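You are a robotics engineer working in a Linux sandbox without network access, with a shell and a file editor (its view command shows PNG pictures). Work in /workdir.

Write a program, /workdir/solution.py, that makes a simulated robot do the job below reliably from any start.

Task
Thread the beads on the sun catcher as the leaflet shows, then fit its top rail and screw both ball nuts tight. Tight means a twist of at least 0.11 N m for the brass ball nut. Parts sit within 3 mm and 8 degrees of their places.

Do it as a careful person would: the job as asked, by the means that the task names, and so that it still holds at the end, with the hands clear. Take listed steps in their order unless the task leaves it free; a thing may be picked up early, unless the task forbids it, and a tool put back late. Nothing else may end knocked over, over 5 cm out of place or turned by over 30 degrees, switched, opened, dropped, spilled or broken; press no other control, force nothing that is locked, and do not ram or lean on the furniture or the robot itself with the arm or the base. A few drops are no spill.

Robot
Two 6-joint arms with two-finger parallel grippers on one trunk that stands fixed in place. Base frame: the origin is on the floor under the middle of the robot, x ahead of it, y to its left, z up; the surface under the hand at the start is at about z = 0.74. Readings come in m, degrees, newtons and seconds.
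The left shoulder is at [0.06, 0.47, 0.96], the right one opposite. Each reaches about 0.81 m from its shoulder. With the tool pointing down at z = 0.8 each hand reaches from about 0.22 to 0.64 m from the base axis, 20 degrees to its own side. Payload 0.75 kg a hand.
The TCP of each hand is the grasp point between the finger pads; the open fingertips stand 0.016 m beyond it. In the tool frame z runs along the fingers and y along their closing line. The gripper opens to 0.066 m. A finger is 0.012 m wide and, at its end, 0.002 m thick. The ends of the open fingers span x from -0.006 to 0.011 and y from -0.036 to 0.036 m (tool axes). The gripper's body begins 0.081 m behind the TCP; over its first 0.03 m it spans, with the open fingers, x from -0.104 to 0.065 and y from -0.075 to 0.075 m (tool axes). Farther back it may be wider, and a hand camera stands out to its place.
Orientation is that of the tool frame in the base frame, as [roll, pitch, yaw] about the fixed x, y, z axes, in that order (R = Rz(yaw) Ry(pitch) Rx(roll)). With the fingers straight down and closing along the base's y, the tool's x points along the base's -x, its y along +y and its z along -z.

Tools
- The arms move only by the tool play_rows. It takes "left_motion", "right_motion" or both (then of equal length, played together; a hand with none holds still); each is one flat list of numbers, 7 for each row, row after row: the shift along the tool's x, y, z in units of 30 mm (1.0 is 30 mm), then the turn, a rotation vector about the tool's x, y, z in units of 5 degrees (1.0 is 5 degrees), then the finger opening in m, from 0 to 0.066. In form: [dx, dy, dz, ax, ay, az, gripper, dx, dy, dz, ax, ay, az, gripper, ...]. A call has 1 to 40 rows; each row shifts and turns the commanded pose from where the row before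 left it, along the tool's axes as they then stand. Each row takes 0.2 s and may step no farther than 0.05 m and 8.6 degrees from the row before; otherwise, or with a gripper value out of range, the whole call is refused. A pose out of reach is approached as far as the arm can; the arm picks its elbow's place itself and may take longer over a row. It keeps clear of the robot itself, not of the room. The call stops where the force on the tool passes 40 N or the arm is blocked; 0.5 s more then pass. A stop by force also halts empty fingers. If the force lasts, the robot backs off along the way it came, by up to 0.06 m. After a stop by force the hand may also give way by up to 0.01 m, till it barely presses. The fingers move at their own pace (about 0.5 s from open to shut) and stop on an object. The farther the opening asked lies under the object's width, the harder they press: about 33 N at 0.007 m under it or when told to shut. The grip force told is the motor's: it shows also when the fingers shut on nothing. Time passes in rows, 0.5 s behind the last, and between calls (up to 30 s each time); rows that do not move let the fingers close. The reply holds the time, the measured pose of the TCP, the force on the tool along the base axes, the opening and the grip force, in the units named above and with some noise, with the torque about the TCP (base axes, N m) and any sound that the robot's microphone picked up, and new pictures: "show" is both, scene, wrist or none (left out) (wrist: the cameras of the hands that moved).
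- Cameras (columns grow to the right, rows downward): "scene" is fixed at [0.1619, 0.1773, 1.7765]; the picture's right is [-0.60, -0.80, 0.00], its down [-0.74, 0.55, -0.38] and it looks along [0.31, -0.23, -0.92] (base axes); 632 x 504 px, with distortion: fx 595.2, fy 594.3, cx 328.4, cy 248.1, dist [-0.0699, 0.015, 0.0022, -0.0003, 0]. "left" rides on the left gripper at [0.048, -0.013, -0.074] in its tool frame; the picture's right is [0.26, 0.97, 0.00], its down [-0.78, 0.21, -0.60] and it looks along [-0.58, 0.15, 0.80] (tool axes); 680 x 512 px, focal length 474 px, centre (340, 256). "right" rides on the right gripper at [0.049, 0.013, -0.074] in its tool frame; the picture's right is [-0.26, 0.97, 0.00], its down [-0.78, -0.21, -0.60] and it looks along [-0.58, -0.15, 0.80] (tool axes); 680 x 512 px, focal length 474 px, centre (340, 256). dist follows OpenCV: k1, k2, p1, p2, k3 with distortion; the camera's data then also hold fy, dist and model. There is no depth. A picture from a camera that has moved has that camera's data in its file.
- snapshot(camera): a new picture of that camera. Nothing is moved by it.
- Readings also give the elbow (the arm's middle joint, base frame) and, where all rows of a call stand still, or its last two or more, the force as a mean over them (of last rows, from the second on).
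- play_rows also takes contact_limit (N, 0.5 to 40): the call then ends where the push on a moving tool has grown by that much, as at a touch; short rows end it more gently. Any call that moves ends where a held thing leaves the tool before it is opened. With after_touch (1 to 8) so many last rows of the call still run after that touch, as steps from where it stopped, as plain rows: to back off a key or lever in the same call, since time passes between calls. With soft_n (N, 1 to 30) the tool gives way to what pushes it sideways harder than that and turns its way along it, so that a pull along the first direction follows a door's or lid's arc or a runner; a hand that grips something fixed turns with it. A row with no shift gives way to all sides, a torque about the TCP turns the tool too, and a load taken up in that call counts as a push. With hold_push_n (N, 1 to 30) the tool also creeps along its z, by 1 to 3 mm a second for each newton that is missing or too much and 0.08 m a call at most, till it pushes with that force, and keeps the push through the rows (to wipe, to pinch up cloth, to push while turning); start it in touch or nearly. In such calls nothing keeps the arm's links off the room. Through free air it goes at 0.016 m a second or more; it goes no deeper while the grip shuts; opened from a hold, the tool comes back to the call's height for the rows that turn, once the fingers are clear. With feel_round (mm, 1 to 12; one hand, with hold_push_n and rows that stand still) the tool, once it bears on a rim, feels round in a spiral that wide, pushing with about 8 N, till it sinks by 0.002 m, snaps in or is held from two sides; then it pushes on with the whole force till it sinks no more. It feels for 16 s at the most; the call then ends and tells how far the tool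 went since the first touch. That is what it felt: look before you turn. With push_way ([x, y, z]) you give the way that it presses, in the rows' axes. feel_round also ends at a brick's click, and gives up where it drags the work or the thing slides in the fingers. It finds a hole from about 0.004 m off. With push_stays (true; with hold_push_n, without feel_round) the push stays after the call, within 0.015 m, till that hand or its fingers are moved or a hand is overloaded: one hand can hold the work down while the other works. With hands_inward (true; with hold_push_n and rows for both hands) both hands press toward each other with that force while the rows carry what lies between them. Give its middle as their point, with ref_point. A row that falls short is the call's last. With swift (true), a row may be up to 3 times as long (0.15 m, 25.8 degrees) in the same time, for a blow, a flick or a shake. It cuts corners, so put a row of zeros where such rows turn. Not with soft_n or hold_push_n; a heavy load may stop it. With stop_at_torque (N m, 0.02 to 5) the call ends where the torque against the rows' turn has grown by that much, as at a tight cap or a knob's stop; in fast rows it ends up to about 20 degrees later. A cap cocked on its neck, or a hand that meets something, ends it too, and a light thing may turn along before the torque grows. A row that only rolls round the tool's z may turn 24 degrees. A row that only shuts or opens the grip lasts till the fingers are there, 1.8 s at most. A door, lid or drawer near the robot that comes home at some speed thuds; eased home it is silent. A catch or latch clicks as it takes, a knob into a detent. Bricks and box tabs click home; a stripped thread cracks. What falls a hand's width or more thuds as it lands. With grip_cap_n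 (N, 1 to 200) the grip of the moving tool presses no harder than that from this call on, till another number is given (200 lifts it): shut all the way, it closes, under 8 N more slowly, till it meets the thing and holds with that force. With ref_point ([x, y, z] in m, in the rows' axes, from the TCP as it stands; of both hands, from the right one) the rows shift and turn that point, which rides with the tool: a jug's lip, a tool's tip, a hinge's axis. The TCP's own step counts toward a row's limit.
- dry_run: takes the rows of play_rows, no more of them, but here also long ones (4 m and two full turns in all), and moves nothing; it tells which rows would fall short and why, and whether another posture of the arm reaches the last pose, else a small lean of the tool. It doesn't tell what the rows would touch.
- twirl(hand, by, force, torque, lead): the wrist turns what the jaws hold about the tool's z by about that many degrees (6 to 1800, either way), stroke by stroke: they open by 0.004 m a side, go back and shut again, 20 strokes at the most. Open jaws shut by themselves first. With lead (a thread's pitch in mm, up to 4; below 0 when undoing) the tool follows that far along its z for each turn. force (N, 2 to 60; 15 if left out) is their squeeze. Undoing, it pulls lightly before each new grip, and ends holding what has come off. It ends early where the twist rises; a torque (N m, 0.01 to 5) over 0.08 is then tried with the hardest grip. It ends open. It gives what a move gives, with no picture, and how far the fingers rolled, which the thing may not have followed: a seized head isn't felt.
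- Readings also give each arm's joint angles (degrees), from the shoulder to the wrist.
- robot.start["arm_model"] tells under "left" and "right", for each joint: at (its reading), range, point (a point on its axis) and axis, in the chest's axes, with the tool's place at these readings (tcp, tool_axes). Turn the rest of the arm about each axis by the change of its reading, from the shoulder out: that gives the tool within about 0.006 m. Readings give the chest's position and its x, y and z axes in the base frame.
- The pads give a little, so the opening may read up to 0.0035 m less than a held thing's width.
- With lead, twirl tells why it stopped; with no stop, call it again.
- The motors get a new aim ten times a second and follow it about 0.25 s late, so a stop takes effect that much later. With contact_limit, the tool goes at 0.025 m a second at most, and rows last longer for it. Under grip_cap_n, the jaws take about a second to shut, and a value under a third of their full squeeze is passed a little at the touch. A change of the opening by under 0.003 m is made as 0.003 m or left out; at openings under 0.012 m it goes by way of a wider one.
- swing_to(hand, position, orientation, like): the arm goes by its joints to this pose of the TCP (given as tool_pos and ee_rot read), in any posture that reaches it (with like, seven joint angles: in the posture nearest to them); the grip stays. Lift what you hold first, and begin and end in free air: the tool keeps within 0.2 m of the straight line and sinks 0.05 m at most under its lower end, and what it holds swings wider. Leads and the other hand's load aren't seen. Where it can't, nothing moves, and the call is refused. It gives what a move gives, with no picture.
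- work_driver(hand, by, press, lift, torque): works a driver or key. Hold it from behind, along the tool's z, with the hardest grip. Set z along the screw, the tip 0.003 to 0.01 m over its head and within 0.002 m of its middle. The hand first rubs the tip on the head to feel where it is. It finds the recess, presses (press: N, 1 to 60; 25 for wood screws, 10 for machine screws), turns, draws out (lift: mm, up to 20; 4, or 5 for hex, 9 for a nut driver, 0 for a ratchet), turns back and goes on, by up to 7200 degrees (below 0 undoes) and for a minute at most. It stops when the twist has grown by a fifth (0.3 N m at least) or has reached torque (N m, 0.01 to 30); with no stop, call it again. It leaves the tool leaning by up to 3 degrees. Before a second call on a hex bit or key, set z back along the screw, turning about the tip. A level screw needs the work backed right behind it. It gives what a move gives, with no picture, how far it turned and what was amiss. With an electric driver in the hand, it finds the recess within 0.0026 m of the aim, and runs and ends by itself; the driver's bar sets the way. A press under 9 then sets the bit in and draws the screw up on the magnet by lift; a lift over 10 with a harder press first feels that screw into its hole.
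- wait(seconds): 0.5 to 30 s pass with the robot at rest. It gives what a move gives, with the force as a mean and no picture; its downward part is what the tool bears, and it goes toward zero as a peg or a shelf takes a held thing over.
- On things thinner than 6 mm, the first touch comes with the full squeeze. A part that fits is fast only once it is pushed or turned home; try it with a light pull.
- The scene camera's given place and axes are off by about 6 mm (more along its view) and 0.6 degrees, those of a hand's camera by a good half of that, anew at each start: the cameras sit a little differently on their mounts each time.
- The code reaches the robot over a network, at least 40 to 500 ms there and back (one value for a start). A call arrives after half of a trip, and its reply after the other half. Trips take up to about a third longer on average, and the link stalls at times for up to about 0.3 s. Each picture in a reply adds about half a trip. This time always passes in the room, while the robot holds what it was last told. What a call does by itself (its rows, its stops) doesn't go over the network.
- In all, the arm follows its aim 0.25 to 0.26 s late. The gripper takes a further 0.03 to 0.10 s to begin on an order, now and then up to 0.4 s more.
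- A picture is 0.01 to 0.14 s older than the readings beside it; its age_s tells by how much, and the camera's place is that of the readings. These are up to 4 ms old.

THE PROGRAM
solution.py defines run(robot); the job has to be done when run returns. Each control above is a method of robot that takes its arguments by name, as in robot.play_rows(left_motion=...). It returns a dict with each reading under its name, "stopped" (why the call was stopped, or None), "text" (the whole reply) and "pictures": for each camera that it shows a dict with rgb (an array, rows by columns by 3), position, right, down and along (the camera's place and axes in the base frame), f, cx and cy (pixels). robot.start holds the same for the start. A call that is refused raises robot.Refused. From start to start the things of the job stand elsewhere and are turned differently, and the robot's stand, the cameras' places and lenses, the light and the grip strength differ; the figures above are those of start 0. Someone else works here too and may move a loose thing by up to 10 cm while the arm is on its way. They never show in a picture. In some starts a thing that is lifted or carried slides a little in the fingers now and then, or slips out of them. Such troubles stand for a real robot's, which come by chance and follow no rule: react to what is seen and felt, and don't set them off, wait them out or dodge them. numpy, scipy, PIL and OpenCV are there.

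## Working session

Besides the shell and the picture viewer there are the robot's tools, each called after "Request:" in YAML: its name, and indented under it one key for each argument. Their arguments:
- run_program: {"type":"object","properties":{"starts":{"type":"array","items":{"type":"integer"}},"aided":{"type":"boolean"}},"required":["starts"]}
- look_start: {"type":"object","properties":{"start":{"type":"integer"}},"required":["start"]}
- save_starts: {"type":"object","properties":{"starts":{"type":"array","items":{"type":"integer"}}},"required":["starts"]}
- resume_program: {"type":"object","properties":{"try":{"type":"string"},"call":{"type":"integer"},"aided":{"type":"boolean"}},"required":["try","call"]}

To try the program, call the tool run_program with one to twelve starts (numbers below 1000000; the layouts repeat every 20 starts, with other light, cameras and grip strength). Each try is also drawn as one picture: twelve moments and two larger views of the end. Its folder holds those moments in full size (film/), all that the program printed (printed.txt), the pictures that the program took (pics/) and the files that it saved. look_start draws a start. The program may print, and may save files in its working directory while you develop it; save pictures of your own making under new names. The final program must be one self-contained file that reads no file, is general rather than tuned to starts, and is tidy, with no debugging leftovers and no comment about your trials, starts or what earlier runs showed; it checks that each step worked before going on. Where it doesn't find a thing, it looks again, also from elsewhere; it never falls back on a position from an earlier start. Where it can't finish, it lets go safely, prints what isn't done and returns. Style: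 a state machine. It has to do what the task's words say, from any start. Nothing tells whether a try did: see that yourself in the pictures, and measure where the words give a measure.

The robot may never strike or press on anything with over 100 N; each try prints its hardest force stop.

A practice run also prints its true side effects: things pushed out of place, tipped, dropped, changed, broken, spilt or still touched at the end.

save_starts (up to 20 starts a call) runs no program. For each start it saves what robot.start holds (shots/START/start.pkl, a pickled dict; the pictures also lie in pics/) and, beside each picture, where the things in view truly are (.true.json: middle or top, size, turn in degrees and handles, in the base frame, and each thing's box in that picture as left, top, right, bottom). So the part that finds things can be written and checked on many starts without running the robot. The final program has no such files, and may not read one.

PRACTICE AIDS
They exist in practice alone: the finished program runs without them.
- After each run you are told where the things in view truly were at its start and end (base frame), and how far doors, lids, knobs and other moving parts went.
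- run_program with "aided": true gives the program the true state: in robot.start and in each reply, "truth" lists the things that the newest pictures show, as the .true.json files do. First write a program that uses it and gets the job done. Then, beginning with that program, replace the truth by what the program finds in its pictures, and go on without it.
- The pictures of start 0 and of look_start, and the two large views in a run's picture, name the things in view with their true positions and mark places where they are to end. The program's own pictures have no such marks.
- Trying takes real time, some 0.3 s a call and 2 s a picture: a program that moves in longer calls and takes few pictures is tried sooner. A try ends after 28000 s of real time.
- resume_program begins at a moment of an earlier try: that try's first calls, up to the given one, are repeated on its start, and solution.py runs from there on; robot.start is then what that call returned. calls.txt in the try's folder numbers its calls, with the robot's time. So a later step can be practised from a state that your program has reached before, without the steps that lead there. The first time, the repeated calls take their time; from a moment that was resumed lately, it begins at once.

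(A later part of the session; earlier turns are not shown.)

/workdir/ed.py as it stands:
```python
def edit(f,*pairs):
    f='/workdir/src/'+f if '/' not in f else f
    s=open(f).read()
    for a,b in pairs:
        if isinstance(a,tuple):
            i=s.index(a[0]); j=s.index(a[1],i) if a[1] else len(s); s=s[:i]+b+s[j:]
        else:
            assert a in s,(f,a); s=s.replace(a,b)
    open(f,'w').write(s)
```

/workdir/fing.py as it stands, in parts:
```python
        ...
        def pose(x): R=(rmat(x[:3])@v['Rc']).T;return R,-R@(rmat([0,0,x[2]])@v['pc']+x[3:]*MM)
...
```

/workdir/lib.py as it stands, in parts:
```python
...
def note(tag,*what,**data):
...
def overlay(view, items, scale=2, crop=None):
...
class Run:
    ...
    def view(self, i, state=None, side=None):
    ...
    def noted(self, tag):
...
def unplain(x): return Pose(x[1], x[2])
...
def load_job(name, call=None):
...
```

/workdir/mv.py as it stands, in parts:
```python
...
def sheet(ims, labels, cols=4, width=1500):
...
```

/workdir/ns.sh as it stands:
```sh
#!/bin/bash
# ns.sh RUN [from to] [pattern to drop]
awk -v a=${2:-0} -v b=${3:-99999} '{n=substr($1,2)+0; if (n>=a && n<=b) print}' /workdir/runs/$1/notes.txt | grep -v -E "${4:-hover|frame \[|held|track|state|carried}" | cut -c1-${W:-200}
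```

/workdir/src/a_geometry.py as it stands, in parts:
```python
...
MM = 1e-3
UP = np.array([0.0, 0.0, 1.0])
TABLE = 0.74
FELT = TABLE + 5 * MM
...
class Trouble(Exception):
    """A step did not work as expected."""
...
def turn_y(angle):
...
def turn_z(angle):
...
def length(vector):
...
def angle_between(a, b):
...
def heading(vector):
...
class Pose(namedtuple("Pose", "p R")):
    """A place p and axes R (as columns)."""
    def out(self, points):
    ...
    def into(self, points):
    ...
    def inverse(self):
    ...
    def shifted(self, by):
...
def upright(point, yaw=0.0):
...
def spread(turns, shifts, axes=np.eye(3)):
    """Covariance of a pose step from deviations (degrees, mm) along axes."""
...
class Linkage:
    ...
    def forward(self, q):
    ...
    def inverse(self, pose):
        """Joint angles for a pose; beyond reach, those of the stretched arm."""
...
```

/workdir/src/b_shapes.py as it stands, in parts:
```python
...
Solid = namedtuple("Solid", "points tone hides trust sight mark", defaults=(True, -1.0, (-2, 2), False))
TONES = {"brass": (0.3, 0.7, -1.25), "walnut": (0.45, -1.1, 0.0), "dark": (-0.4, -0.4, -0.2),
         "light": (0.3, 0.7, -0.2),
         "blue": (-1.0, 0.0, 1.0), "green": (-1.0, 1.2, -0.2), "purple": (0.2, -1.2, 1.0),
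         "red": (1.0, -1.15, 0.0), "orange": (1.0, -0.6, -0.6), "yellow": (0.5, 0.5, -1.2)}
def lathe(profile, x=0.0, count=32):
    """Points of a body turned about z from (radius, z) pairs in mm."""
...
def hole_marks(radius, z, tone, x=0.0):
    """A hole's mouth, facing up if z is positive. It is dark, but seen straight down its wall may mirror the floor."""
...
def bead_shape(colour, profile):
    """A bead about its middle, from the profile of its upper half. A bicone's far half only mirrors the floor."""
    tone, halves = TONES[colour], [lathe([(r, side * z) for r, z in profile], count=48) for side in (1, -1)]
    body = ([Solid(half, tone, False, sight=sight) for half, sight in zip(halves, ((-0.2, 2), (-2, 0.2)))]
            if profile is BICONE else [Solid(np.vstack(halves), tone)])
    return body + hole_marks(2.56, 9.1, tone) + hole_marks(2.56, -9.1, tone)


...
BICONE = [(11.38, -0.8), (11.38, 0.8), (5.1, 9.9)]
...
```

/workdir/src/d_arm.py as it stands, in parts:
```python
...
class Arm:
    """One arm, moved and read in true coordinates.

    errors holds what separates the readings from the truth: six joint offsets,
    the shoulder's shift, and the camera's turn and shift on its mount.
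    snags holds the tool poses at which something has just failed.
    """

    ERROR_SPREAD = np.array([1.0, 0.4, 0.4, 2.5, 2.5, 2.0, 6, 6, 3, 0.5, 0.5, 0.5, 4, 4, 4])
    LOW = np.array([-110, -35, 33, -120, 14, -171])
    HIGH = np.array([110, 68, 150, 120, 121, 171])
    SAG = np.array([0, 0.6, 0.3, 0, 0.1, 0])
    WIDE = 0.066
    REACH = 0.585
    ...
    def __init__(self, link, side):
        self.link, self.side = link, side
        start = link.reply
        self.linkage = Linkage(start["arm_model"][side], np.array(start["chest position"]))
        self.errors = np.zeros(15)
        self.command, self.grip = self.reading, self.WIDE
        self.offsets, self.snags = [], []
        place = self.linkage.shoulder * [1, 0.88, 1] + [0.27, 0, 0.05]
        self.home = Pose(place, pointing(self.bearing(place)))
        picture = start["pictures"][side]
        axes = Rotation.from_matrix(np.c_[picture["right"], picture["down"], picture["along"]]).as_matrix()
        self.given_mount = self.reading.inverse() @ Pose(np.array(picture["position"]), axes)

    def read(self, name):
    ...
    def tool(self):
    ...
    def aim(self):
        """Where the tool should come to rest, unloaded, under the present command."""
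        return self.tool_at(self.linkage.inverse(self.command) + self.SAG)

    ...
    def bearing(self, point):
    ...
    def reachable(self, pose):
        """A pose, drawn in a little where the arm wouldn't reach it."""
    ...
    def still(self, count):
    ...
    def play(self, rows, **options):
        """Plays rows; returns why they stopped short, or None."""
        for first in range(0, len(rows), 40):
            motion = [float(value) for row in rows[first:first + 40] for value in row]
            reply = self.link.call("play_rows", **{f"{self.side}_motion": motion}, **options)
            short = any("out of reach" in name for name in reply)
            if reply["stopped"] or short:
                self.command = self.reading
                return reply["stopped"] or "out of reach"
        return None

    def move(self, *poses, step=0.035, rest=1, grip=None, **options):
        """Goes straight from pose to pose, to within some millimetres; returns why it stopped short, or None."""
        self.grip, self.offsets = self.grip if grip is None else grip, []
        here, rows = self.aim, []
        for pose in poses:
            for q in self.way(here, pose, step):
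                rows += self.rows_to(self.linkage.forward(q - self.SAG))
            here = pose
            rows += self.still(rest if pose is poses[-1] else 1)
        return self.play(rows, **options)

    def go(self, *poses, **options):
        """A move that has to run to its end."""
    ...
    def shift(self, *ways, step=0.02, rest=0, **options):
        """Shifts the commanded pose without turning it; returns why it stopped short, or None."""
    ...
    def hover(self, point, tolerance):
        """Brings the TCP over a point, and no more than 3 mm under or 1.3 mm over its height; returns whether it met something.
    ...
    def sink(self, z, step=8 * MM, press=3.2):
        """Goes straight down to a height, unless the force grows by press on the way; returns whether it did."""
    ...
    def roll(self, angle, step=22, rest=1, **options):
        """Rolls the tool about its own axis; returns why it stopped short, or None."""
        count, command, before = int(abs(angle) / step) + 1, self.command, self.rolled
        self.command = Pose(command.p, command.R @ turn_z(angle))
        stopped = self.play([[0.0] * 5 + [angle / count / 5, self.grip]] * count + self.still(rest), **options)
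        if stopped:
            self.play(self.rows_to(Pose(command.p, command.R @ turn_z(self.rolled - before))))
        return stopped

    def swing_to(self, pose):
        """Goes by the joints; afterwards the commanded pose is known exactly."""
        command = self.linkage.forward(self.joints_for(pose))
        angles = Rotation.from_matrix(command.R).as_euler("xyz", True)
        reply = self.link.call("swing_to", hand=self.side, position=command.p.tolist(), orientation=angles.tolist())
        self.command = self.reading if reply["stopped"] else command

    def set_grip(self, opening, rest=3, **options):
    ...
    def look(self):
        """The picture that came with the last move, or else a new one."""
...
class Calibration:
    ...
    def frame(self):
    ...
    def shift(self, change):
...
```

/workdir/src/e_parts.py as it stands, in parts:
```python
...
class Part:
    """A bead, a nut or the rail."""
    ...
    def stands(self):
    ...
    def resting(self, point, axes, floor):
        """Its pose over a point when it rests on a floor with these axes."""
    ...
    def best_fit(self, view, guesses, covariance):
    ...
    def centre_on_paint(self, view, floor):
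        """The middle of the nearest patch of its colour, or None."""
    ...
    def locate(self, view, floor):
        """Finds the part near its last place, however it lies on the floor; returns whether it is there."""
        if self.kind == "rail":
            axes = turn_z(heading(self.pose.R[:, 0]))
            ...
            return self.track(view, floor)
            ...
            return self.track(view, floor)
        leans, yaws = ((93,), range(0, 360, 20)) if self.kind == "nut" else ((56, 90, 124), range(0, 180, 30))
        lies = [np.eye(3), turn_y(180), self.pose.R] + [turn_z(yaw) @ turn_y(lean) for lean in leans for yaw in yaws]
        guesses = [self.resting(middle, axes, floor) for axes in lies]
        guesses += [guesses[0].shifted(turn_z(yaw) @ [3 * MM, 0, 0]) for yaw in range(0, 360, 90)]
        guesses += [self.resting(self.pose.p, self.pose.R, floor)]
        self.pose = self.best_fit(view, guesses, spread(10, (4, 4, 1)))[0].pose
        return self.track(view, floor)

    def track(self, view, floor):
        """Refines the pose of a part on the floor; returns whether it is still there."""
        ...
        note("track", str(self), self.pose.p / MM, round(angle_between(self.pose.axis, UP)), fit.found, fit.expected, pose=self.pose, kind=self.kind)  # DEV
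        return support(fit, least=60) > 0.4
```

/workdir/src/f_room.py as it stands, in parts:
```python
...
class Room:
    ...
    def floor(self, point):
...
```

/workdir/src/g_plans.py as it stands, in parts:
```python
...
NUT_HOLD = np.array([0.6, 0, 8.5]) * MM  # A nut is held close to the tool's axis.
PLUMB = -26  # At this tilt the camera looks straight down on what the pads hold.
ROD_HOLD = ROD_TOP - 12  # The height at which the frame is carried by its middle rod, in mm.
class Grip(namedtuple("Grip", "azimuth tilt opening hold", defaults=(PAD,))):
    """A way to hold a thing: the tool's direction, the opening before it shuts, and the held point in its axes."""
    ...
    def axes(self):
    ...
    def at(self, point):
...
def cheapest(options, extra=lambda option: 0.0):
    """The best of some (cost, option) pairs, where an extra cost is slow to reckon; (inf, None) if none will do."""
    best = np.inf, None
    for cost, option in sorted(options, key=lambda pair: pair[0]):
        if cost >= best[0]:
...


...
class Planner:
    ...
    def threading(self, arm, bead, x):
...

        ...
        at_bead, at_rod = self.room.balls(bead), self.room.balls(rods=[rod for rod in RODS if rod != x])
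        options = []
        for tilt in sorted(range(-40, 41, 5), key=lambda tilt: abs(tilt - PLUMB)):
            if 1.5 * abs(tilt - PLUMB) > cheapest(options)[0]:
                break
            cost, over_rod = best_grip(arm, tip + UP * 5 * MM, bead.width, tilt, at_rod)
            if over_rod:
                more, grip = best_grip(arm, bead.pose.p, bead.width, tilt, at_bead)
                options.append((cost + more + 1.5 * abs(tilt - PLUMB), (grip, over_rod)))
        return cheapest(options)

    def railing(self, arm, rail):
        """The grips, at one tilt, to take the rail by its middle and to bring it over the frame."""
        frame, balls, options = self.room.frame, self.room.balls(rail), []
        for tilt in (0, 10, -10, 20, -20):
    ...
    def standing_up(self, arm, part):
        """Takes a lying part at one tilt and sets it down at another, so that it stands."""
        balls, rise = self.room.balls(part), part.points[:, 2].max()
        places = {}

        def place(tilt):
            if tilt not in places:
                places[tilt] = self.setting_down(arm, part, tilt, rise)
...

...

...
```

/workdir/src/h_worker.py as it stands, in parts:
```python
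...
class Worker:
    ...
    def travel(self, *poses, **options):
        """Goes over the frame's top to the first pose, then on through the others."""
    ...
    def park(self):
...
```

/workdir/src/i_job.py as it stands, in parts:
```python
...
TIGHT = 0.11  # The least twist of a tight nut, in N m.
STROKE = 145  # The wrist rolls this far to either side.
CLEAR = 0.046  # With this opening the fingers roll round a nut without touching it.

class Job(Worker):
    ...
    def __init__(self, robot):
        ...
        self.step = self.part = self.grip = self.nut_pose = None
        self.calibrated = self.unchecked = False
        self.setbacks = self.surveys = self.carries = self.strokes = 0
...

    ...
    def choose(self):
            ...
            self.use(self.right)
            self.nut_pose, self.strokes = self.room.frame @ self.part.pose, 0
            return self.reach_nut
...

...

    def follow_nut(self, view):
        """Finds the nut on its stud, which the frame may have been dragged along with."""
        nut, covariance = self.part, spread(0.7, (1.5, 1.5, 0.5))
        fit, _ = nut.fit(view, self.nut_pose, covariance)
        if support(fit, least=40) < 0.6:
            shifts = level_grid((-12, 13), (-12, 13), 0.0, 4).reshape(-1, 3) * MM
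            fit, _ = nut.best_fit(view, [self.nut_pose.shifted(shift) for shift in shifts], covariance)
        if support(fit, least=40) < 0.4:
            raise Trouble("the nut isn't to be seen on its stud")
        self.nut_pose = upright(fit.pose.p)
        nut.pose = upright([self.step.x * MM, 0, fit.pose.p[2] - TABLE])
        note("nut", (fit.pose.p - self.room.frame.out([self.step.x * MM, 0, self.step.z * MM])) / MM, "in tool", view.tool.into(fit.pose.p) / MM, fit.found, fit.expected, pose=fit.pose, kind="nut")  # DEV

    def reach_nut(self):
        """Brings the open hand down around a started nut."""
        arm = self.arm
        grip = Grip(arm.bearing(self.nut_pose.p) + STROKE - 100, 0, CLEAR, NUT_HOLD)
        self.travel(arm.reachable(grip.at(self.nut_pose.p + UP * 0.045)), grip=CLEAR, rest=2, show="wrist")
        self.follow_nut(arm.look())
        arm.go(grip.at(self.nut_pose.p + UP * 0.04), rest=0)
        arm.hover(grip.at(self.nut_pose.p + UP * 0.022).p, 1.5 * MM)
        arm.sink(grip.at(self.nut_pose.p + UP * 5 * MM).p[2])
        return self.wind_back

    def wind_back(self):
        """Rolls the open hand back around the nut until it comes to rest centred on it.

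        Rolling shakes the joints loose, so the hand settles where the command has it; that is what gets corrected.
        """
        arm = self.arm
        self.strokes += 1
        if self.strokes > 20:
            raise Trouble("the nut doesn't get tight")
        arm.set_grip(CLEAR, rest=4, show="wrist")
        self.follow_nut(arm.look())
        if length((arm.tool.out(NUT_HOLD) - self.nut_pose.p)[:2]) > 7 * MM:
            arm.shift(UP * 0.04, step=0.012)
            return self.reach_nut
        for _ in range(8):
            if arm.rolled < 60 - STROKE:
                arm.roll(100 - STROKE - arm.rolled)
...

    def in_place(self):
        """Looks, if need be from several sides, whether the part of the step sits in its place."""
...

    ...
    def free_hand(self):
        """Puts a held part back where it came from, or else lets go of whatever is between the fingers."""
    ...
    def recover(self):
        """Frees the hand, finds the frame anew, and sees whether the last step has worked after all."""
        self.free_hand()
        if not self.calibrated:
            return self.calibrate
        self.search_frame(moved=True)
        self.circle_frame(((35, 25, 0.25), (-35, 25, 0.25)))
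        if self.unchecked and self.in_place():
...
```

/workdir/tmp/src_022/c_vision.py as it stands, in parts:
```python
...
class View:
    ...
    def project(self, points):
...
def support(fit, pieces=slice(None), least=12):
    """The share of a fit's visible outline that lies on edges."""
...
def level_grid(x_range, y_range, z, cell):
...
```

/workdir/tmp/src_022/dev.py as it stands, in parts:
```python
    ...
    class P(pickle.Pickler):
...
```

```bash
cd /workdir && cat > tmp/e.py <<'E'
from ed import edit
edit('b_shapes.py',
 (('''    """A bead about its middle, from the profile''', '''    return body + hole_marks(2.56'''), '''    """A bead about its middle, from the profile of its upper half. Seen aslant, a bicone's far half only mirrors the floor."""
    tone, halves = TONES[colour], [lathe([(r, side * z) for r, z in profile], count=48) for side in (1, -1)]
    body = [Solid(np.vstack(halves), tone)]
    if profile is BICONE:
        body = [Solid(points, tone, False, sight=sight)
                for points, sight in zip([body[0].points, *halves], ((-0.5, 0.5), (0.5, 2), (-2, -0.5)))]
'''))
edit('e_parts.py',
 ("""        lies = [np.eye(3), turn_y(180), self.pose.R] + [turn_z(yaw) @ turn_y(lean) for lean in leans for yaw in yaws]
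        guesses = [self.resting(middle, axes, floor) for axes in lies]
        guesses += [guesses[0].shifted(turn_z(yaw) @ [3 * MM, 0, 0]) for yaw in range(0, 360, 90)]
""", """        lies = [np.eye(3), turn_y(180), self.pose.R] + [turn_z(yaw) @ turn_y(lean) for lean in leans for yaw in yaws]
        guesses = [self.resting(middle, axes, floor) for axes in lies]
        guesses += [guess.shifted(turn_z(yaw) @ [3 * MM, 0, 0])
                    for guess in guesses[:1 + (self.kind == "nut")] for yaw in range(0, 360, 90)]
"""))
E
python tmp/e.py; cat > t24.py <<'E'
"""re-run locate/track on logged views: t24 RUN i j k"""
from mv import *
import lib
ims=[];labels=[]
for arg in sys.argv[1:]:
    if 'start' in arg: R=Run(arg); T={i:d for i,w,d in R.noted('track')}; continue
    i=int(arg); v=R.view(i); d=T[i]; P=unplain(d['pose']); floor=TABLE if P.p[2]-Part(d['kind'],P).resting(P.p,P.R,TABLE).p[2]<.0025 else FELT
    part=Part(d['kind'],upright(np.r_[P.p[:2]+.003,.753])); got=[]
    lib.note=lambda tag,*w,**k: got.append(w)
    ok=part.locate(v,floor); P=part.pose; print(i,ok,*got[-1])
    px=v.project(P.p); r=int(474*.022/length(P.p-v.camera.p))
    ims.append(cv2.resize(np.ascontiguousarray(overlay(v,[(part.shape,P)],3,(px,r))),(250,250),interpolation=cv2.INTER_AREA)); labels.append(i)
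sheet(ims,labels,6,1500)
E
rm tmp/a.png; python t24.py 023_start1 268 269 275 296 317 023_start2 827 828 883 884 905 931 952 956 970 848 796 797 801
```

```text
268 True green bead [511.71 119.89 750.28] 61 [39.  0.  0.  0.  0. 11.  0.] [83  0  0  0  0 14  0]
269 True green bead [511.76 120.25 749.87] 54 [46.  0.  0.  0.  0.  0.  0.] [81  0  0  0  0  0  0]
275 True green bead [511.58 120.56 750.19] 60 [47.  0.  0.  0.  0.  0.  0.] [106   0   0   0   0   0   0]
296 False green bead [511.61 119.87 750.16] 59 [33.  0.  0.  0.  0.  0.  0.] [83  0  0  0  0  0  0]
317 True green bead [511.61 119.33 750.28] 55 [40.  0.  0.  0.  0.  0.  0.] [83  0  0  0  0  0  0]
827 True nut [ 349.44 -415.51  752.52] 168 [30. 24. 18.  0.] [35 37 23  0]
828 False nut [ 350.83 -418.96  752.67] 0 [17.  1.  0.  0.] [36 30  0  0]
883 True nut [ 350.01 -415.58  752.54] 168 [26. 24. 16.  0.] [35 36 22  0]
884 True nut [ 350.17 -415.4   752.5 ] 166 [25. 33. 13.  0.] [33 36 20  0]
905 True nut [ 351.88 -415.16  752.59] 0 [27.  1.  0.  0.] [40 28  0  0]
931 True nut [ 349.97 -414.43  752.38] 165 [25. 32.  9.  0.] [36 40 16  0]
952 True nut [ 351.9  -416.93  752.53] 0 [37.  2.  0.  0.] [61 18  0  0]
956 True nut [ 352.62 -415.36  752.55] 0 [44.  1.  0.  0.] [75 28  0  0]
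970 True nut [ 456.46 -411.29  757.58] 165 [21. 36.  0. 11.] [29 41  0 26]
848 True nut [ 503.04 -356.62  757.63] 0 [37. 16.  0.  0.] [61 23  0  0]
796 True nut [ 329.36 -401.12  749.04] 84 [26. 30.  0.  0.] [39 40  0  0]
797 True nut [ 329.46 -401.05  748.91] 85 [24. 34.  0.  0.] [40 38  0  0]
801 True nut [ 329.03 -401.33  748.95] 86 [26. 35.  0.  0.] [52 48  0  0]
```

View /workdir/tmp/a.png

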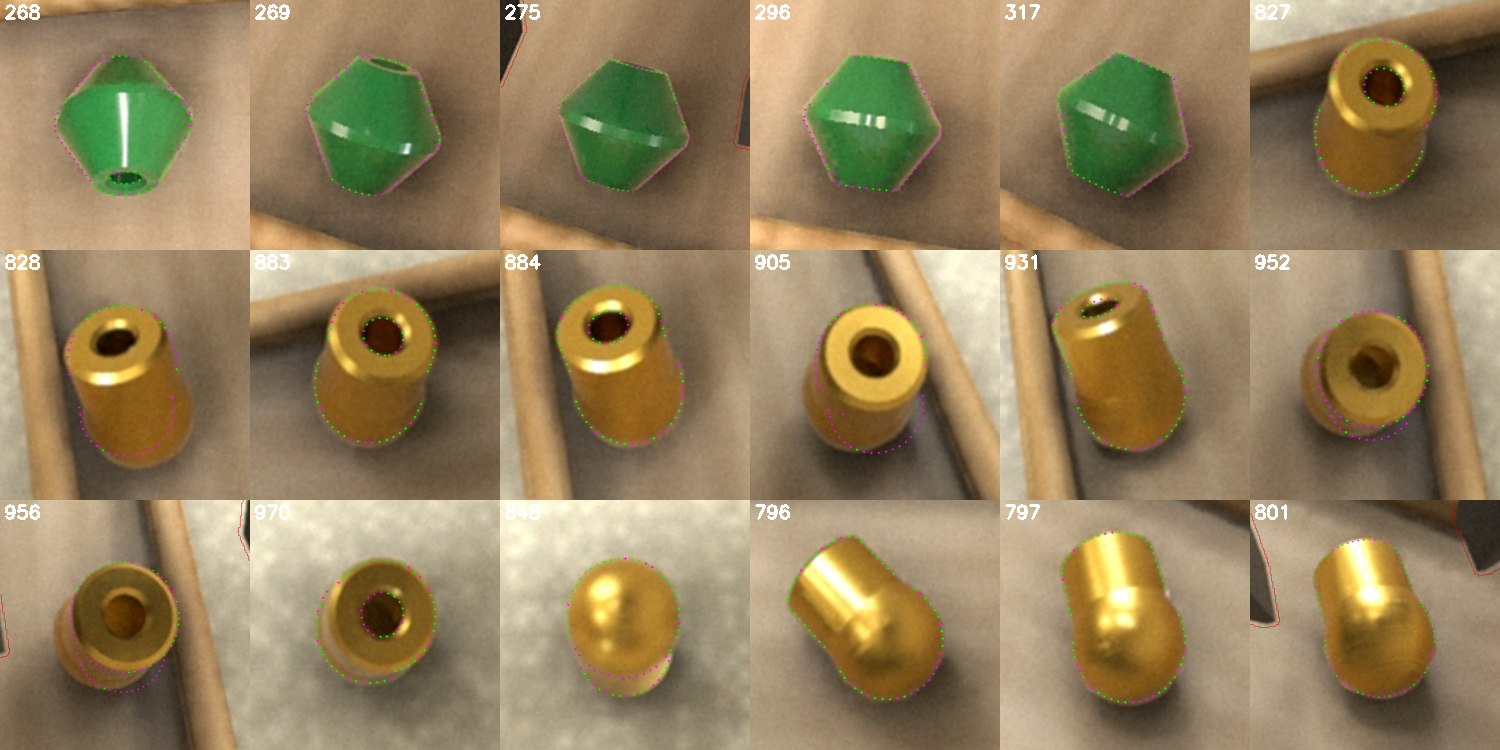

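```bash
cd /workdir && cat > tmp/e.py <<'E'
from ed import edit
edit('b_shapes.py',
 ("zip([body[0].points, *halves], ", "zip([body[0].points * [0.96, 0.96, 1], *halves], "),
 ("Seen aslant, a bicone's far half only mirrors the floor.", "A bicone's grazed faces only mirror the floor."))
edit('e_parts.py',
 ("""        leans, yaws = ((93,), range(0, 360, 20)) if self.kind == "nut" else ((56, 90, 124), range(0, 180, 30))
        lies = [np.eye(3), turn_y(180), self.pose.R] + """, """        leans, yaws = ((93, 166), range(0, 360, 20)) if self.kind == "nut" else ((56, 90, 124), range(0, 180, 30))
        lies = [np.eye(3), turn_y(180), self.pose.R] + """),
 ("""        self.pose = self.best_fit(view, guesses, spread(10, (4, 4, 1)))[0].pose
        return self.track(view, floor)
""", """        self.pose = self.best_fit(view, guesses, spread(10, (4, 4, 1)))[0].pose
        return self.track(view, floor)
"""),
 ("        return support(fit, least=60) > 0.4\n", "        return support(fit, least=60) > 0.35\n"))
E
python tmp/e.py; python t24.py 023_start1 268 269 275 296 317 023_start2 827 828 883 884 905 931 952 956 970 848 796 797 801
```

```text
268 True green bead [511.98 119.91 750.34] 61 [42.  0.  0.  0.  0. 14.  0.] [81  0  0  0  0 15  0]
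269 True green bead [511.76 120.23 750.03] 58 [47.  0.  0.  0.  0.  0.  0.] [81  0  0  0  0  0  0]
275 True green bead [511.74 120.17 749.89] 55 [58.  0.  0.  0.  0.  0.  0.] [104   0   0   0   0   0   0]
296 True green bead [511.77 119.42 749.85] 56 [55.  0.  0.  0.  0.  0.  0.] [82  0  0  0  0  0  0]
317 True green bead [512.06 119.09 749.91] 55 [55.  0.  0.  0.  0.  0.  0.] [81  0  0  0  0  0  0]
827 True nut [ 349.44 -415.51  752.52] 168 [30. 24. 18.  0.] [35 37 23  0]
828 False nut [ 350.83 -418.96  752.67] 0 [17.  1.  0.  0.] [36 30  0  0]
883 True nut [ 350.01 -415.58  752.54] 168 [26. 24. 16.  0.] [35 36 22  0]
884 True nut [ 350.17 -415.4   752.5 ] 166 [25. 33. 13.  0.] [33 36 20  0]
905 True nut [ 351.88 -415.16  752.59] 0 [27.  1.  0.  0.] [40 28  0  0]
931 True nut [ 349.97 -414.43  752.38] 165 [25. 32.  9.  0.] [36 40 16  0]
952 True nut [ 349.67 -416.7   752.55] 165 [22. 33.  0.  5.] [30 39  0 24]
956 True nut [ 352.62 -415.36  752.55] 0 [44.  1.  0.  0.] [75 28  0  0]
970 True nut [ 456.46 -411.29  757.58] 165 [21. 36.  0. 11.] [29 41  0 26]
848 True nut [ 503.04 -356.62  757.63] 0 [37. 16.  0.  0.] [61 23  0  0]
796 True nut [ 329.36 -401.12  749.04] 84 [26. 30.  0.  0.] [39 40  0  0]
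797 True nut [ 329.46 -401.05  748.91] 85 [24. 34.  0.  0.] [40 38  0  0]
801 True nut [ 329.03 -401.33  748.95] 86 [26. 35.  0.  0.] [52 48  0  0]
```

```bash
cd /workdir && python - <<'E'
from lib import *
R=Run('023_start2'); T={i:d for i,w,d in R.noted('track')}
part=Part('nut',upright([.353,-.418,.753])); part.locate(R.view(884),TABLE); true=part.pose
for i in (827,828,883,884,905,931,952,956):
    v=R.view(i); part.pose=upright([.353,-.418,.753]); m=part.centre_on_paint(v,TABLE)
    fit,merit=part.fit(v,true,spread(10,(4,4,1))); t=time.time()
    part.locate(v,TABLE); t=time.time()-t
    print(i,(m-fit.pose.p)*1000,fit.found,fit.expected,round(merit),'located',round(part.fit(v,part.pose,spread(10,(4,4,1)))[1]),round(t,2))
E
```

```text
827 [ 5.56 -2.52 -1.47] [31. 27. 15.  0.] [35 37 23  0] 73 located 70 0.53
828 [  1.02 -10.22  -1.47] [22. 25. 14.  0.] [34 38 19  0] 58 located -10 0.48
883 [ 5.99 -2.41 -1.53] [28. 22. 16.  0.] [35 35 22  0] 66 located 67 0.39
884 [ 0.89 -8.64 -1.5 ] [22. 32. 15.  0.] [34 36 20  0] 71 located 71 0.48
905 [ 4.31  4.04 -1.51] [25. 28. 12.  0.] [33 36 23  0] 58 located 18 0.49
931 [ 1.03 -9.52 -1.31] [24. 34.  5.  0.] [37 40 16  0] 48 located 64 0.37
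952 [ 3.33  0.7  -1.6 ] [25. 33.  0.  4.] [30 39  0 24] 40 located 38 0.46
956 [ 3.79  1.99 -1.7 ] [31. 46.  0.  4.] [40 50  0 31] 52 located 17 0.49
```

```bash
cd /workdir && cat > tmp/e.py <<'E'
from ed import edit
edit('e_parts.py',
 (("""        guesses = [self.resting(middle, axes, floor) for axes in lies]""", "    def track(self"), """        guesses = [self.resting(middle, axes, floor) for axes in lies]
        ring = [turn_z(yaw) @ [MM, 0, 0] for yaw in range(0, 360, 60)]
        likely = [self.resting(self.pose.p, self.pose.R, floor)] + [guesses[0].shifted(3 * way) for way in ring]
        fit, _ = self.best_fit(view, guesses + likely, spread(10, (4, 4, 1)))
        if support(fit) < 0.6:
            around = [guess.shifted(6 * way) for guess in guesses for way in ring]
            fit, _ = self.best_fit(view, [fit.pose] + around, spread(10, (4, 4, 1)))
        self.pose = fit.pose
        return self.track(view, floor)

"""))
edit('d_arm.py',
 ("        self.offsets, self.snags = [], []\n", "        self.sag, self.offsets, self.snags = 0.0, [], []\n"),
 ("self.linkage.inverse(self.command) + self.SAG)", "self.linkage.inverse(self.command) + self.sag)"),
 ("self.linkage.forward(q - self.SAG)", "self.linkage.forward(q - self.sag)"),
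 ("""                self.command = self.reading
                return reply""", """                self.command, self.sag = self.reading, 0.0
                return reply"""),
 (("        count, command, before = int(abs(angle)", "    def swing_to"), """        count = int(abs(angle) / step) + 1
        self.command = Pose(self.command.p, self.command.R @ turn_z(angle))
        return self.play([[0.0] * 5 + [angle / count / 5, self.grip]] * count + self.still(rest), **options)

"""),
 ("""        self.command = self.reading if reply["stopped"] else command
""", """        self.command, self.sag = (self.reading, 0.0) if reply["stopped"] else (command, self.SAG)
"""),
 ("    snags holds the tool poses", "    sag is how far the joints rest from the command; a stop takes that into the command.\n    snags holds the tool poses"))
edit('g_plans.py',
 ("PLUMB = -26", "COLLAR_HOLD = np.array([2.8, 0, 5.0]) * MM  # With the fingertips on its collar, a nut takes most twist.\nPLUMB = -26"),
 ('''        """Takes a lying part at one tilt and sets it down at another, so that it stands."""
        balls, rise = self.room.balls(part), part.points[:, 2].max()
''', '''        """Takes a lying part at one tilt and sets it down at another, so that it stands.

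        A nut that is upside down is laid on its side.
        """
        balls, rise = self.room.balls(part), part.points[:, 2].max()
'''),
 (("""        options = []
        for axis in (part.pose.axis""", """        best = np.inf, None
        for cost, (first, last"""), """        options = []
        for axis in (part.pose.axis, -part.pose.axis)[:1 if part.kind == "nut" else 2]:
            lean, asides = angle_between(axis, UP), (0, -8, 8)
            if part.kind == "nut" and lean > 135:
                lean, asides = 60, range(0, 360, 20)
            for first in (-32, -25, -15, 0, 15, 30, 40, 48):
                for sense in (1, -1):
                    last = int(np.clip(5 * round((first + sense * lean) / 5), -32, 50))
                    left = abs(lean - abs(last - first))
                    if left < 23:
                        cost = left + 3 * max(left - 17, 0) + max(abs(first - 9), abs(last - 9)) / 4
                        options.append((cost, (first, last, heading(axis * sense) + np.array(asides))))
"""))
edit('i_job.py',
 ("CLEAR = 0.046 ", "FEED = 0.7 * MM  # One stroke takes a nut down by this much.\nCLEAR = 0.046 "),
 ("self.nut_pose, self.strokes = self.room.frame @ self.part.pose, 0", "self.nut_pose, self.strokes, self.seated = self.room.frame @ self.part.pose, 0, False"),
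 ("self.calibrated = self.unchecked = False", "self.calibrated = self.unchecked = self.seated = False"),
 (("    def follow_nut(self", "    def in_place(self)"), '''    def follow_nut(self, view):
        """Finds the nut on its stud, which the frame may have been dragged along with. Its height is reckoned."""
        nut, covariance = self.part, spread(0.7, (2, 2, 0.1))
        prior = upright([*self.nut_pose.p[:2], TABLE + nut.pose.p[2]])
        fit, _ = nut.fit(view, prior, covariance)
        if support(fit, least=40) < 0.6:
            shifts = level_grid((-12, 13), (-12, 13), 0.0, 4).reshape(-1, 3) * MM
            fit, _ = nut.best_fit(view, [prior.shifted(shift) for shift in shifts], covariance)
        note("nut", (fit.pose.p - self.room.frame.out([self.step.x * MM, 0, self.step.z * MM])) / MM, "in tool", view.tool.into(fit.pose.p) / MM, fit.found, fit.expected, pose=fit.pose, kind="nut")  # DEV
        if support(fit, least=40) < 0.4:
            raise Trouble("the nut isn't to be seen on its stud")
        self.nut_pose = upright(fit.pose.p)

    def lower_nut(self, by):
        """Notes that the nut has gone down its stud, at most to the rail."""
        self.part.pose = upright([self.step.x * MM, 0, max(self.part.pose.p[2] - by, self.step.z * MM)])

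    def reach_nut(self):
        """Brings the open hand down around a started nut."""
        arm = self.arm
        grip = Grip(arm.bearing(self.nut_pose.p) + STROKE - 100, 0, CLEAR, NUT_HOLD)
        self.travel(arm.reachable(grip.at(self.nut_pose.p + UP * 0.045)), grip=CLEAR, rest=2, show="wrist")
        self.follow_nut(arm.look())
        arm.go(grip.at(self.nut_pose.p + UP * 0.04), rest=0)
        arm.hover(grip.at(self.nut_pose.p + UP * 0.022).p, 1.5 * MM)
        arm.sink(grip.at(self.nut_pose.p + UP * 5 * MM).p[2])
        return self.wind_back

    def wind_back(self):
        """Rolls the open hand back around the nut until it comes to rest centred on it.

        Rolling shakes the joints loose, so the hand settles where the command has it; that is what gets corrected.
        """
        arm = self.arm
        self.strokes += 1
        if self.strokes > 20:
            raise Trouble("the nut doesn't get tight")
        arm.set_grip(CLEAR, rest=4, show="wrist")
        self.follow_nut(arm.look())
        if length((arm.tool.out(NUT_HOLD) - self.nut_pose.p)[:2]) > 7 * MM:
            arm.shift(UP * 0.04, step=0.012)
            return self.reach_nut
        hold, leeway = (COLLAR_HOLD, (1.3, 1.5, 0.8)) if self.seated else (NUT_HOLD, (1.5, 2.0, 2.0))
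        for attempt in range(12):
            if arm.rolled < 60 - STROKE:
                arm.roll(100 - STROKE - arm.rolled)
            arm.roll(-STROKE - arm.rolled, show="wrist")
            self.follow_nut(arm.look())
            miss = arm.tool.into(self.nut_pose.p) - hold
            centred = np.all(abs(miss) < np.array(leeway) * (1 + attempt / 12) * MM)
            if length(miss) > 0.7 * MM and not (centred and self.seated):
                arm.shift(arm.tool.R @ miss * 0.7)
            if centred:
                return self.tighten if self.seated else self.run_down
        raise Trouble("the hand doesn't get centred on the nut")

    @property
    def twist(self):
        """The twist on the nut: the torque that is read, less the wrist's own drag."""
        return self.arm.torque - max(np.median(self.drags or [0.06]), 0.04)

    def run_down(self):
        """Turns the nut by one stroke of the wrist, slowly where it may meet the rail."""
        arm = self.arm
        near = self.part.pose.p[2] < (self.step.z + 2.2) * MM
        arm.set_grip(0.0, rest=6, grip_cap_n=200)
        for _ in range(4):
            stopped = arm.roll(60, 5.1 if near else 12.1, stop_at_torque=0.08)
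            note("stroke", stopped and stopped[:60], arm.rolled, arm.read("moment"), arm.load, arm.opening)  # DEV
            self.lower_nut(FEED / 4)
            if stopped or self.twist > 0.08:
                self.seated = near
                break
            self.drags.append(arm.torque)
        if self.seated:
            self.lower_nut(np.inf)
        return self.wind_back

    def tighten(self):
        """Turns the seated nut bit by bit until the twist is well over the least."""
        arm, twists = self.arm, []
        arm.set_grip(0.0, rest=6, grip_cap_n=200)
        opening = arm.opening  # DEV
        while len(twists) < 9 and not self.unchecked:
            arm.roll(2.5)
            twists.append(self.twist)
            self.unchecked = len(twists) > 3 and np.mean(twists[-3:]) > 1.5 * TIGHT
        note("tight" if self.unchecked else "not tight", np.median(self.drags), np.array(twists), arm.load, opening, arm.opening)  # DEV
        arm.roll(-1)
        if not self.unchecked:
            self.seated = np.median(twists) > 0.04
            return self.wind_back
        print(f"The nut at {self.step.x} mm took a twist of {np.mean(twists[-3:]):.2f} N m.")
        arm.set_grip(CLEAR, rest=4)
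        arm.shift(UP * 0.04, step=0.012)
        return self.check

'''),
 ("""        self.free_hand()
        if not self.calibrated:
""", """        self.free_hand()
        self.park()
        self.arm.swing_to(self.arm.home)
        if not self.calibrated:
"""))
E
python tmp/e.py; python t24.py 023_start2 827 828 883 884 905 931 952 956 970 848 796; python build.py dev; python - <<'E'
from lib import *
R,job,st=load_job('023_start2',883)
for a in job.arms: a.sag=a.SAG
part=job.part; part.locate(R.view(884),TABLE); t=time.time()
c,T=job.planner.standing_up(job.right,part); print(c,T.grip,T.spot,time.time()-t, angle_between(T.axes@T.grip.axes.T@part.pose.axis,UP))
E
```

```text
827 True nut [ 349.46 -415.52  752.52] 168 [30. 22. 18.  0.] [36 37 23  0]
828 True nut [ 350.   -414.74  752.47] 166 [20. 21. 12.  0.] [35 39 19  0]
883 True nut [ 350.02 -415.59  752.55] 168 [27. 17. 15.  0.] [35 35 22  0]
884 True nut [ 350.17 -415.42  752.5 ] 167 [22. 28. 12.  0.] [33 36 20  0]
905 True nut [ 349.72 -416.04  752.54] 165 [27. 26. 13.  0.] [33 37 23  0]
931 True nut [ 349.97 -414.42  752.36] 165 [23. 34. 11.  0.] [37 40 16  0]
952 True nut [ 349.67 -416.71  752.55] 165 [24. 36.  0.  1.] [29 39  0 24]
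956 True nut [ 350.22 -415.97  752.6 ] 165 [33. 47.  0.  4.] [40 52  0 31]
970 True nut [ 456.46 -411.3   757.58] 165 [22. 39.  0. 14.] [29 43  0 26]
848 True nut [ 503.03 -356.61  757.64] 0 [32. 11.  0.  0.] [60 22  0  0]
796 True nut [ 329.36 -401.12  749.04] 84 [26. 30.  0.  0.] [39 40  0  0]
2218 lines
50.86138573442114 Grip(azimuth=np.float64(354.1297859362307), tilt=-15, opening=np.float64(0.03217169306372397), hold=array([0.  , 0.  , 0.01])) [ 0.46 -0.41  0.76] 0.29349374771118164 129.86071250283447
```

```bash
cd /workdir && cat > tmp/e.py <<'E'
from ed import edit
edit('i_job.py',
 ("""            self.lower_nut(FEED / 4)
            if stopped or self.twist > 0.08:
                self.seated = near
                break
            self.drags.append(arm.torque)
        if self.seated:
            self.lower_nut(np.inf)
        return self.wind_back
""", """            if stopped or self.twist > 0.08:
                self.seated = near
                self.lower_nut(3 * MM if near else 1.5 * MM)
                break
            self.lower_nut(FEED / 4)
            self.drags.append(arm.torque)
        return self.wind_back
"""))
E
python tmp/e.py; python build.py dev; W=200 ./ns.sh 023_start2 0 700 "hover \[|hover [0-9]|frame \[|state|check|over|touch False|in \[|held|track|mounting|chosen|grasp" | head -40; W=200 ./ns.sh 023_start5 0 700 "hover [0-9]|frame \[|state|check|over|touch False|in \[|held|track|mounting|chosen|grasp" | head -30
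```

```text
2217 lines
[25 58s] calibrated 16 [ 442.78 -149.18   58.57] [-0.2   0.17 -0.66  0.04 -1.6   2.97  1.94 -1.   -2.67 -0.28 -0.05  0.69  2.19 -1.08 -2.66] [ 0.7   0.22 -0.54 -2.03 -3.33 -0.63 -1.94  1.   -2.28 -0.4
[38 86s] surveyed 18 ['rail', 'nut', 'nut']
[38 86s] frame plan inf 83.363 ('right', (29.934, 20, 0.022), array([ 0.33, -0.13,  0.74]), 88.570, 0.016)
[48 106s] rod at [ 4.98 -0.3   8.88]
[53 114s] lifted [-6.27 -6.91 18.3 ] 0.003
[54 115s] carried [5.95 0.73 4.7 ] 3.7
[55 117s] carried [-0.88 -0.22  0.72] 3.7
[56 118s] carried [ 0.73 -0.06  2.42] 3.7
[57 120s] carried [0.54 0.99 1.06] 3.7
[58 121s] carried [-0.95 -0.01  0.84] 3.7
[62 126s] set down [ 0.33  4.41 -0.13] [ 0.35 -1.19 -3.67] 3.7
[67 141s] frame now [ 324.12 -126.3    91.02]
[71 155s] frame now [ 323.99 -126.4    90.98]
[225 454s] put green bead left -0.638 lean 0.436
[471 922s] frame doubt [70.  0.  0.  8.  0.  0.  0.  0.] [69.  0.  0. 10.  0.  0.  0.  0.] [126   0   0  30   0   3   0   0] [-0.09  0.05  0.03 -0.69 -0.74 -0.12]
[471 922s] TROUBLE the frame isn't where it was
[477 932s] put red bead left -0.304 lean 0.917
[495 978s] surveyed 8 ['rail', 'nut', 'nut']
[508 1008s] frame doubt [215.   0.   5.  10.   2.   5.   0.   0.] [219.   0.  10.  11.   2.   6.   0.   0.] [225   0  37  32   2  16   0   0] [ 0.06  0.    0.07 -0.2  -0.14 -0.16]
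[547 1079s] frame doubt [124.   0.   3.   0.   0.   0.   0.   0.] [124.   0.   3.   0.   0.   0.   0.   0.] [144   0  16   0   0   0   0   0] [-0.04  0.02 -0.08  0.3  -0.39  0.19]
[584 1143s] TROUBLE the purple bead has turned in the fingers
[590 1153s] put purple bead left -2.445 lean 17.182
[608 1198s] surveyed 6 ['rail', 'nut', 'nut']
[653 1289s] put purple bead left -1.207 lean 55.844
[673 1330s] put purple bead left -0.969 lean 5.124
[25 54s] calibrated 16 [379.38 -97.04  17.91] [ 0.85  0.32 -0.29 -2.6  -0.04 -0.72 -0.67 -1.33 -1.04 -0.08  0.04 -0.1  -1.7   2.75 -0.32] [ 0.53 -0.12  0.07 -1.35 -0.24 -2.37  0.67  1.33 -1.04 -0.09 -
[38 81s] surveyed 18 ['rail', 'nut', 'nut']
[38 81s] frame plan inf 18.141 ('right', (79.401, 20, 0.022), array([ 0.35, -0.06,  0.74]), -32.091, 0.016)
[47 100s] rod at [ 2.63  0.17 10.06]
[52 107s] lifted [-5.86 -7.26 16.04] 0.003
[53 108s] carried [ 2.55 -0.06 12.16] 3.7
[54 110s] carried [3.22 3.47 6.23] 3.7
[55 110s] carried [-0.75 -0.42 -7.51] 3.7
[56 112s] carried [-2.52 -3.62 -9.68] 3.7
[57 113s] carried [-0.2   0.13  2.98] 3.7
[58 114s] carried [0.7  1.39 9.73] 3.7
[67 124s] set down [ 8.82  8.36 -5.39] [ -5.02  -1.96 -15.42] 3.8
[72 137s] frame now [349.48 -58.79 -31.47]
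[76 151s] frame now [349.7  -58.75 -31.51]
[154 290s] frame doubt [54. 46.  2.  0. 33.  2.  0.  0.] [169.  66.  41.   0.  34.  33.   0.   0.] [217  85  63   0  45  41   0   0] [ 0.02  0.    0.65 -0.78  2.01 -0.09]
[333 624s] frame doubt [47.  4.  2.  0. 32.  1.  0.  0.] [205.  27.  13.   0.  37.  37.   0.   0.] [235  40  42   0  40  46   0   0] [ 0.05 -0.02  0.62 -0.85  2.65 -0.18]
[359 682s] frame doubt [143.   3.  15.   0.   0.   0.   0.   0.] [144.   3.  16.   0.   0.   0.   0.   0.] [151  15  29   0   0   0   0   0] [-0.04 -0.01  0.01 -0.34 -0.87 -0.1 ]
[364 690s] frame doubt [174.   0.  19.   0.   0.   0.   0.   0.] [175.   0.  20.   0.   0.   0.   0.   0.] [200   0  49   0   0   0   0   0] [ 0.01 -0.01 -0.01  0.18  0.34  0.04]
[366 693s] frame doubt [187.   0.  17.   0.   0.   0.   0.   0.] [185.   0.  21.   0.   0.   0.   0.   0.] [200   0  48   1   0   0   0   0] [ 0.    0.01 -0.01  0.47 -0.32 -0.04]
[372 700s] frame doubt [190.   0.  26.   0.   0.   0.   0.   0.] [188.   0.  28.   0.   0.   0.   0.   0.] [208   0  60   0   0   0   0   0] [ 0.   -0.01  0.04  0.05 -0.01 -0.1 ]
[387 732s] frame doubt [115.   0.   0.  13.   0.   1.   0.   0.] [116.   0.   0.  15.   0.   2.   0.   0.] [117   0   0  33   0   3   0   0] [ 0.03 -0.07 -0.16  0.21  0.55  0.09]
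[388 734s] frame doubt [114.   0.   0.   4.   0.   0.   0.   0.] [108.   0.   0.   8.   0.   0.   0.   0.] [124   0   0  19   0   0   0   0] [-0.    0.02  0.12  4.34 -2.39  0.07]
[431 824s] TROUBLE the red bead isn't where it was
[449 866s] surveyed 6 ['rail', 'nut', 'nut']
[567 1081s] down [ 88.29   0.22 125.45 -87.71  -0.41 125.81] [-0.6, 0.0, 9.5]
[586 1121s] put nut left -0.051 lean 4.356
[606 1157s] felt 0.159 [0.0, -0.2, 7.0]
[616 1170s] touch True [ 0.42 -0.14 -2.9 ] [-1.2, -0.5, 4.8]
[618 1176s] started [-0.29  2.31 -3.59] [-0.6, -0.9, 3.6]
[639 1219s] put nut left -0.003 lean 13.237
```

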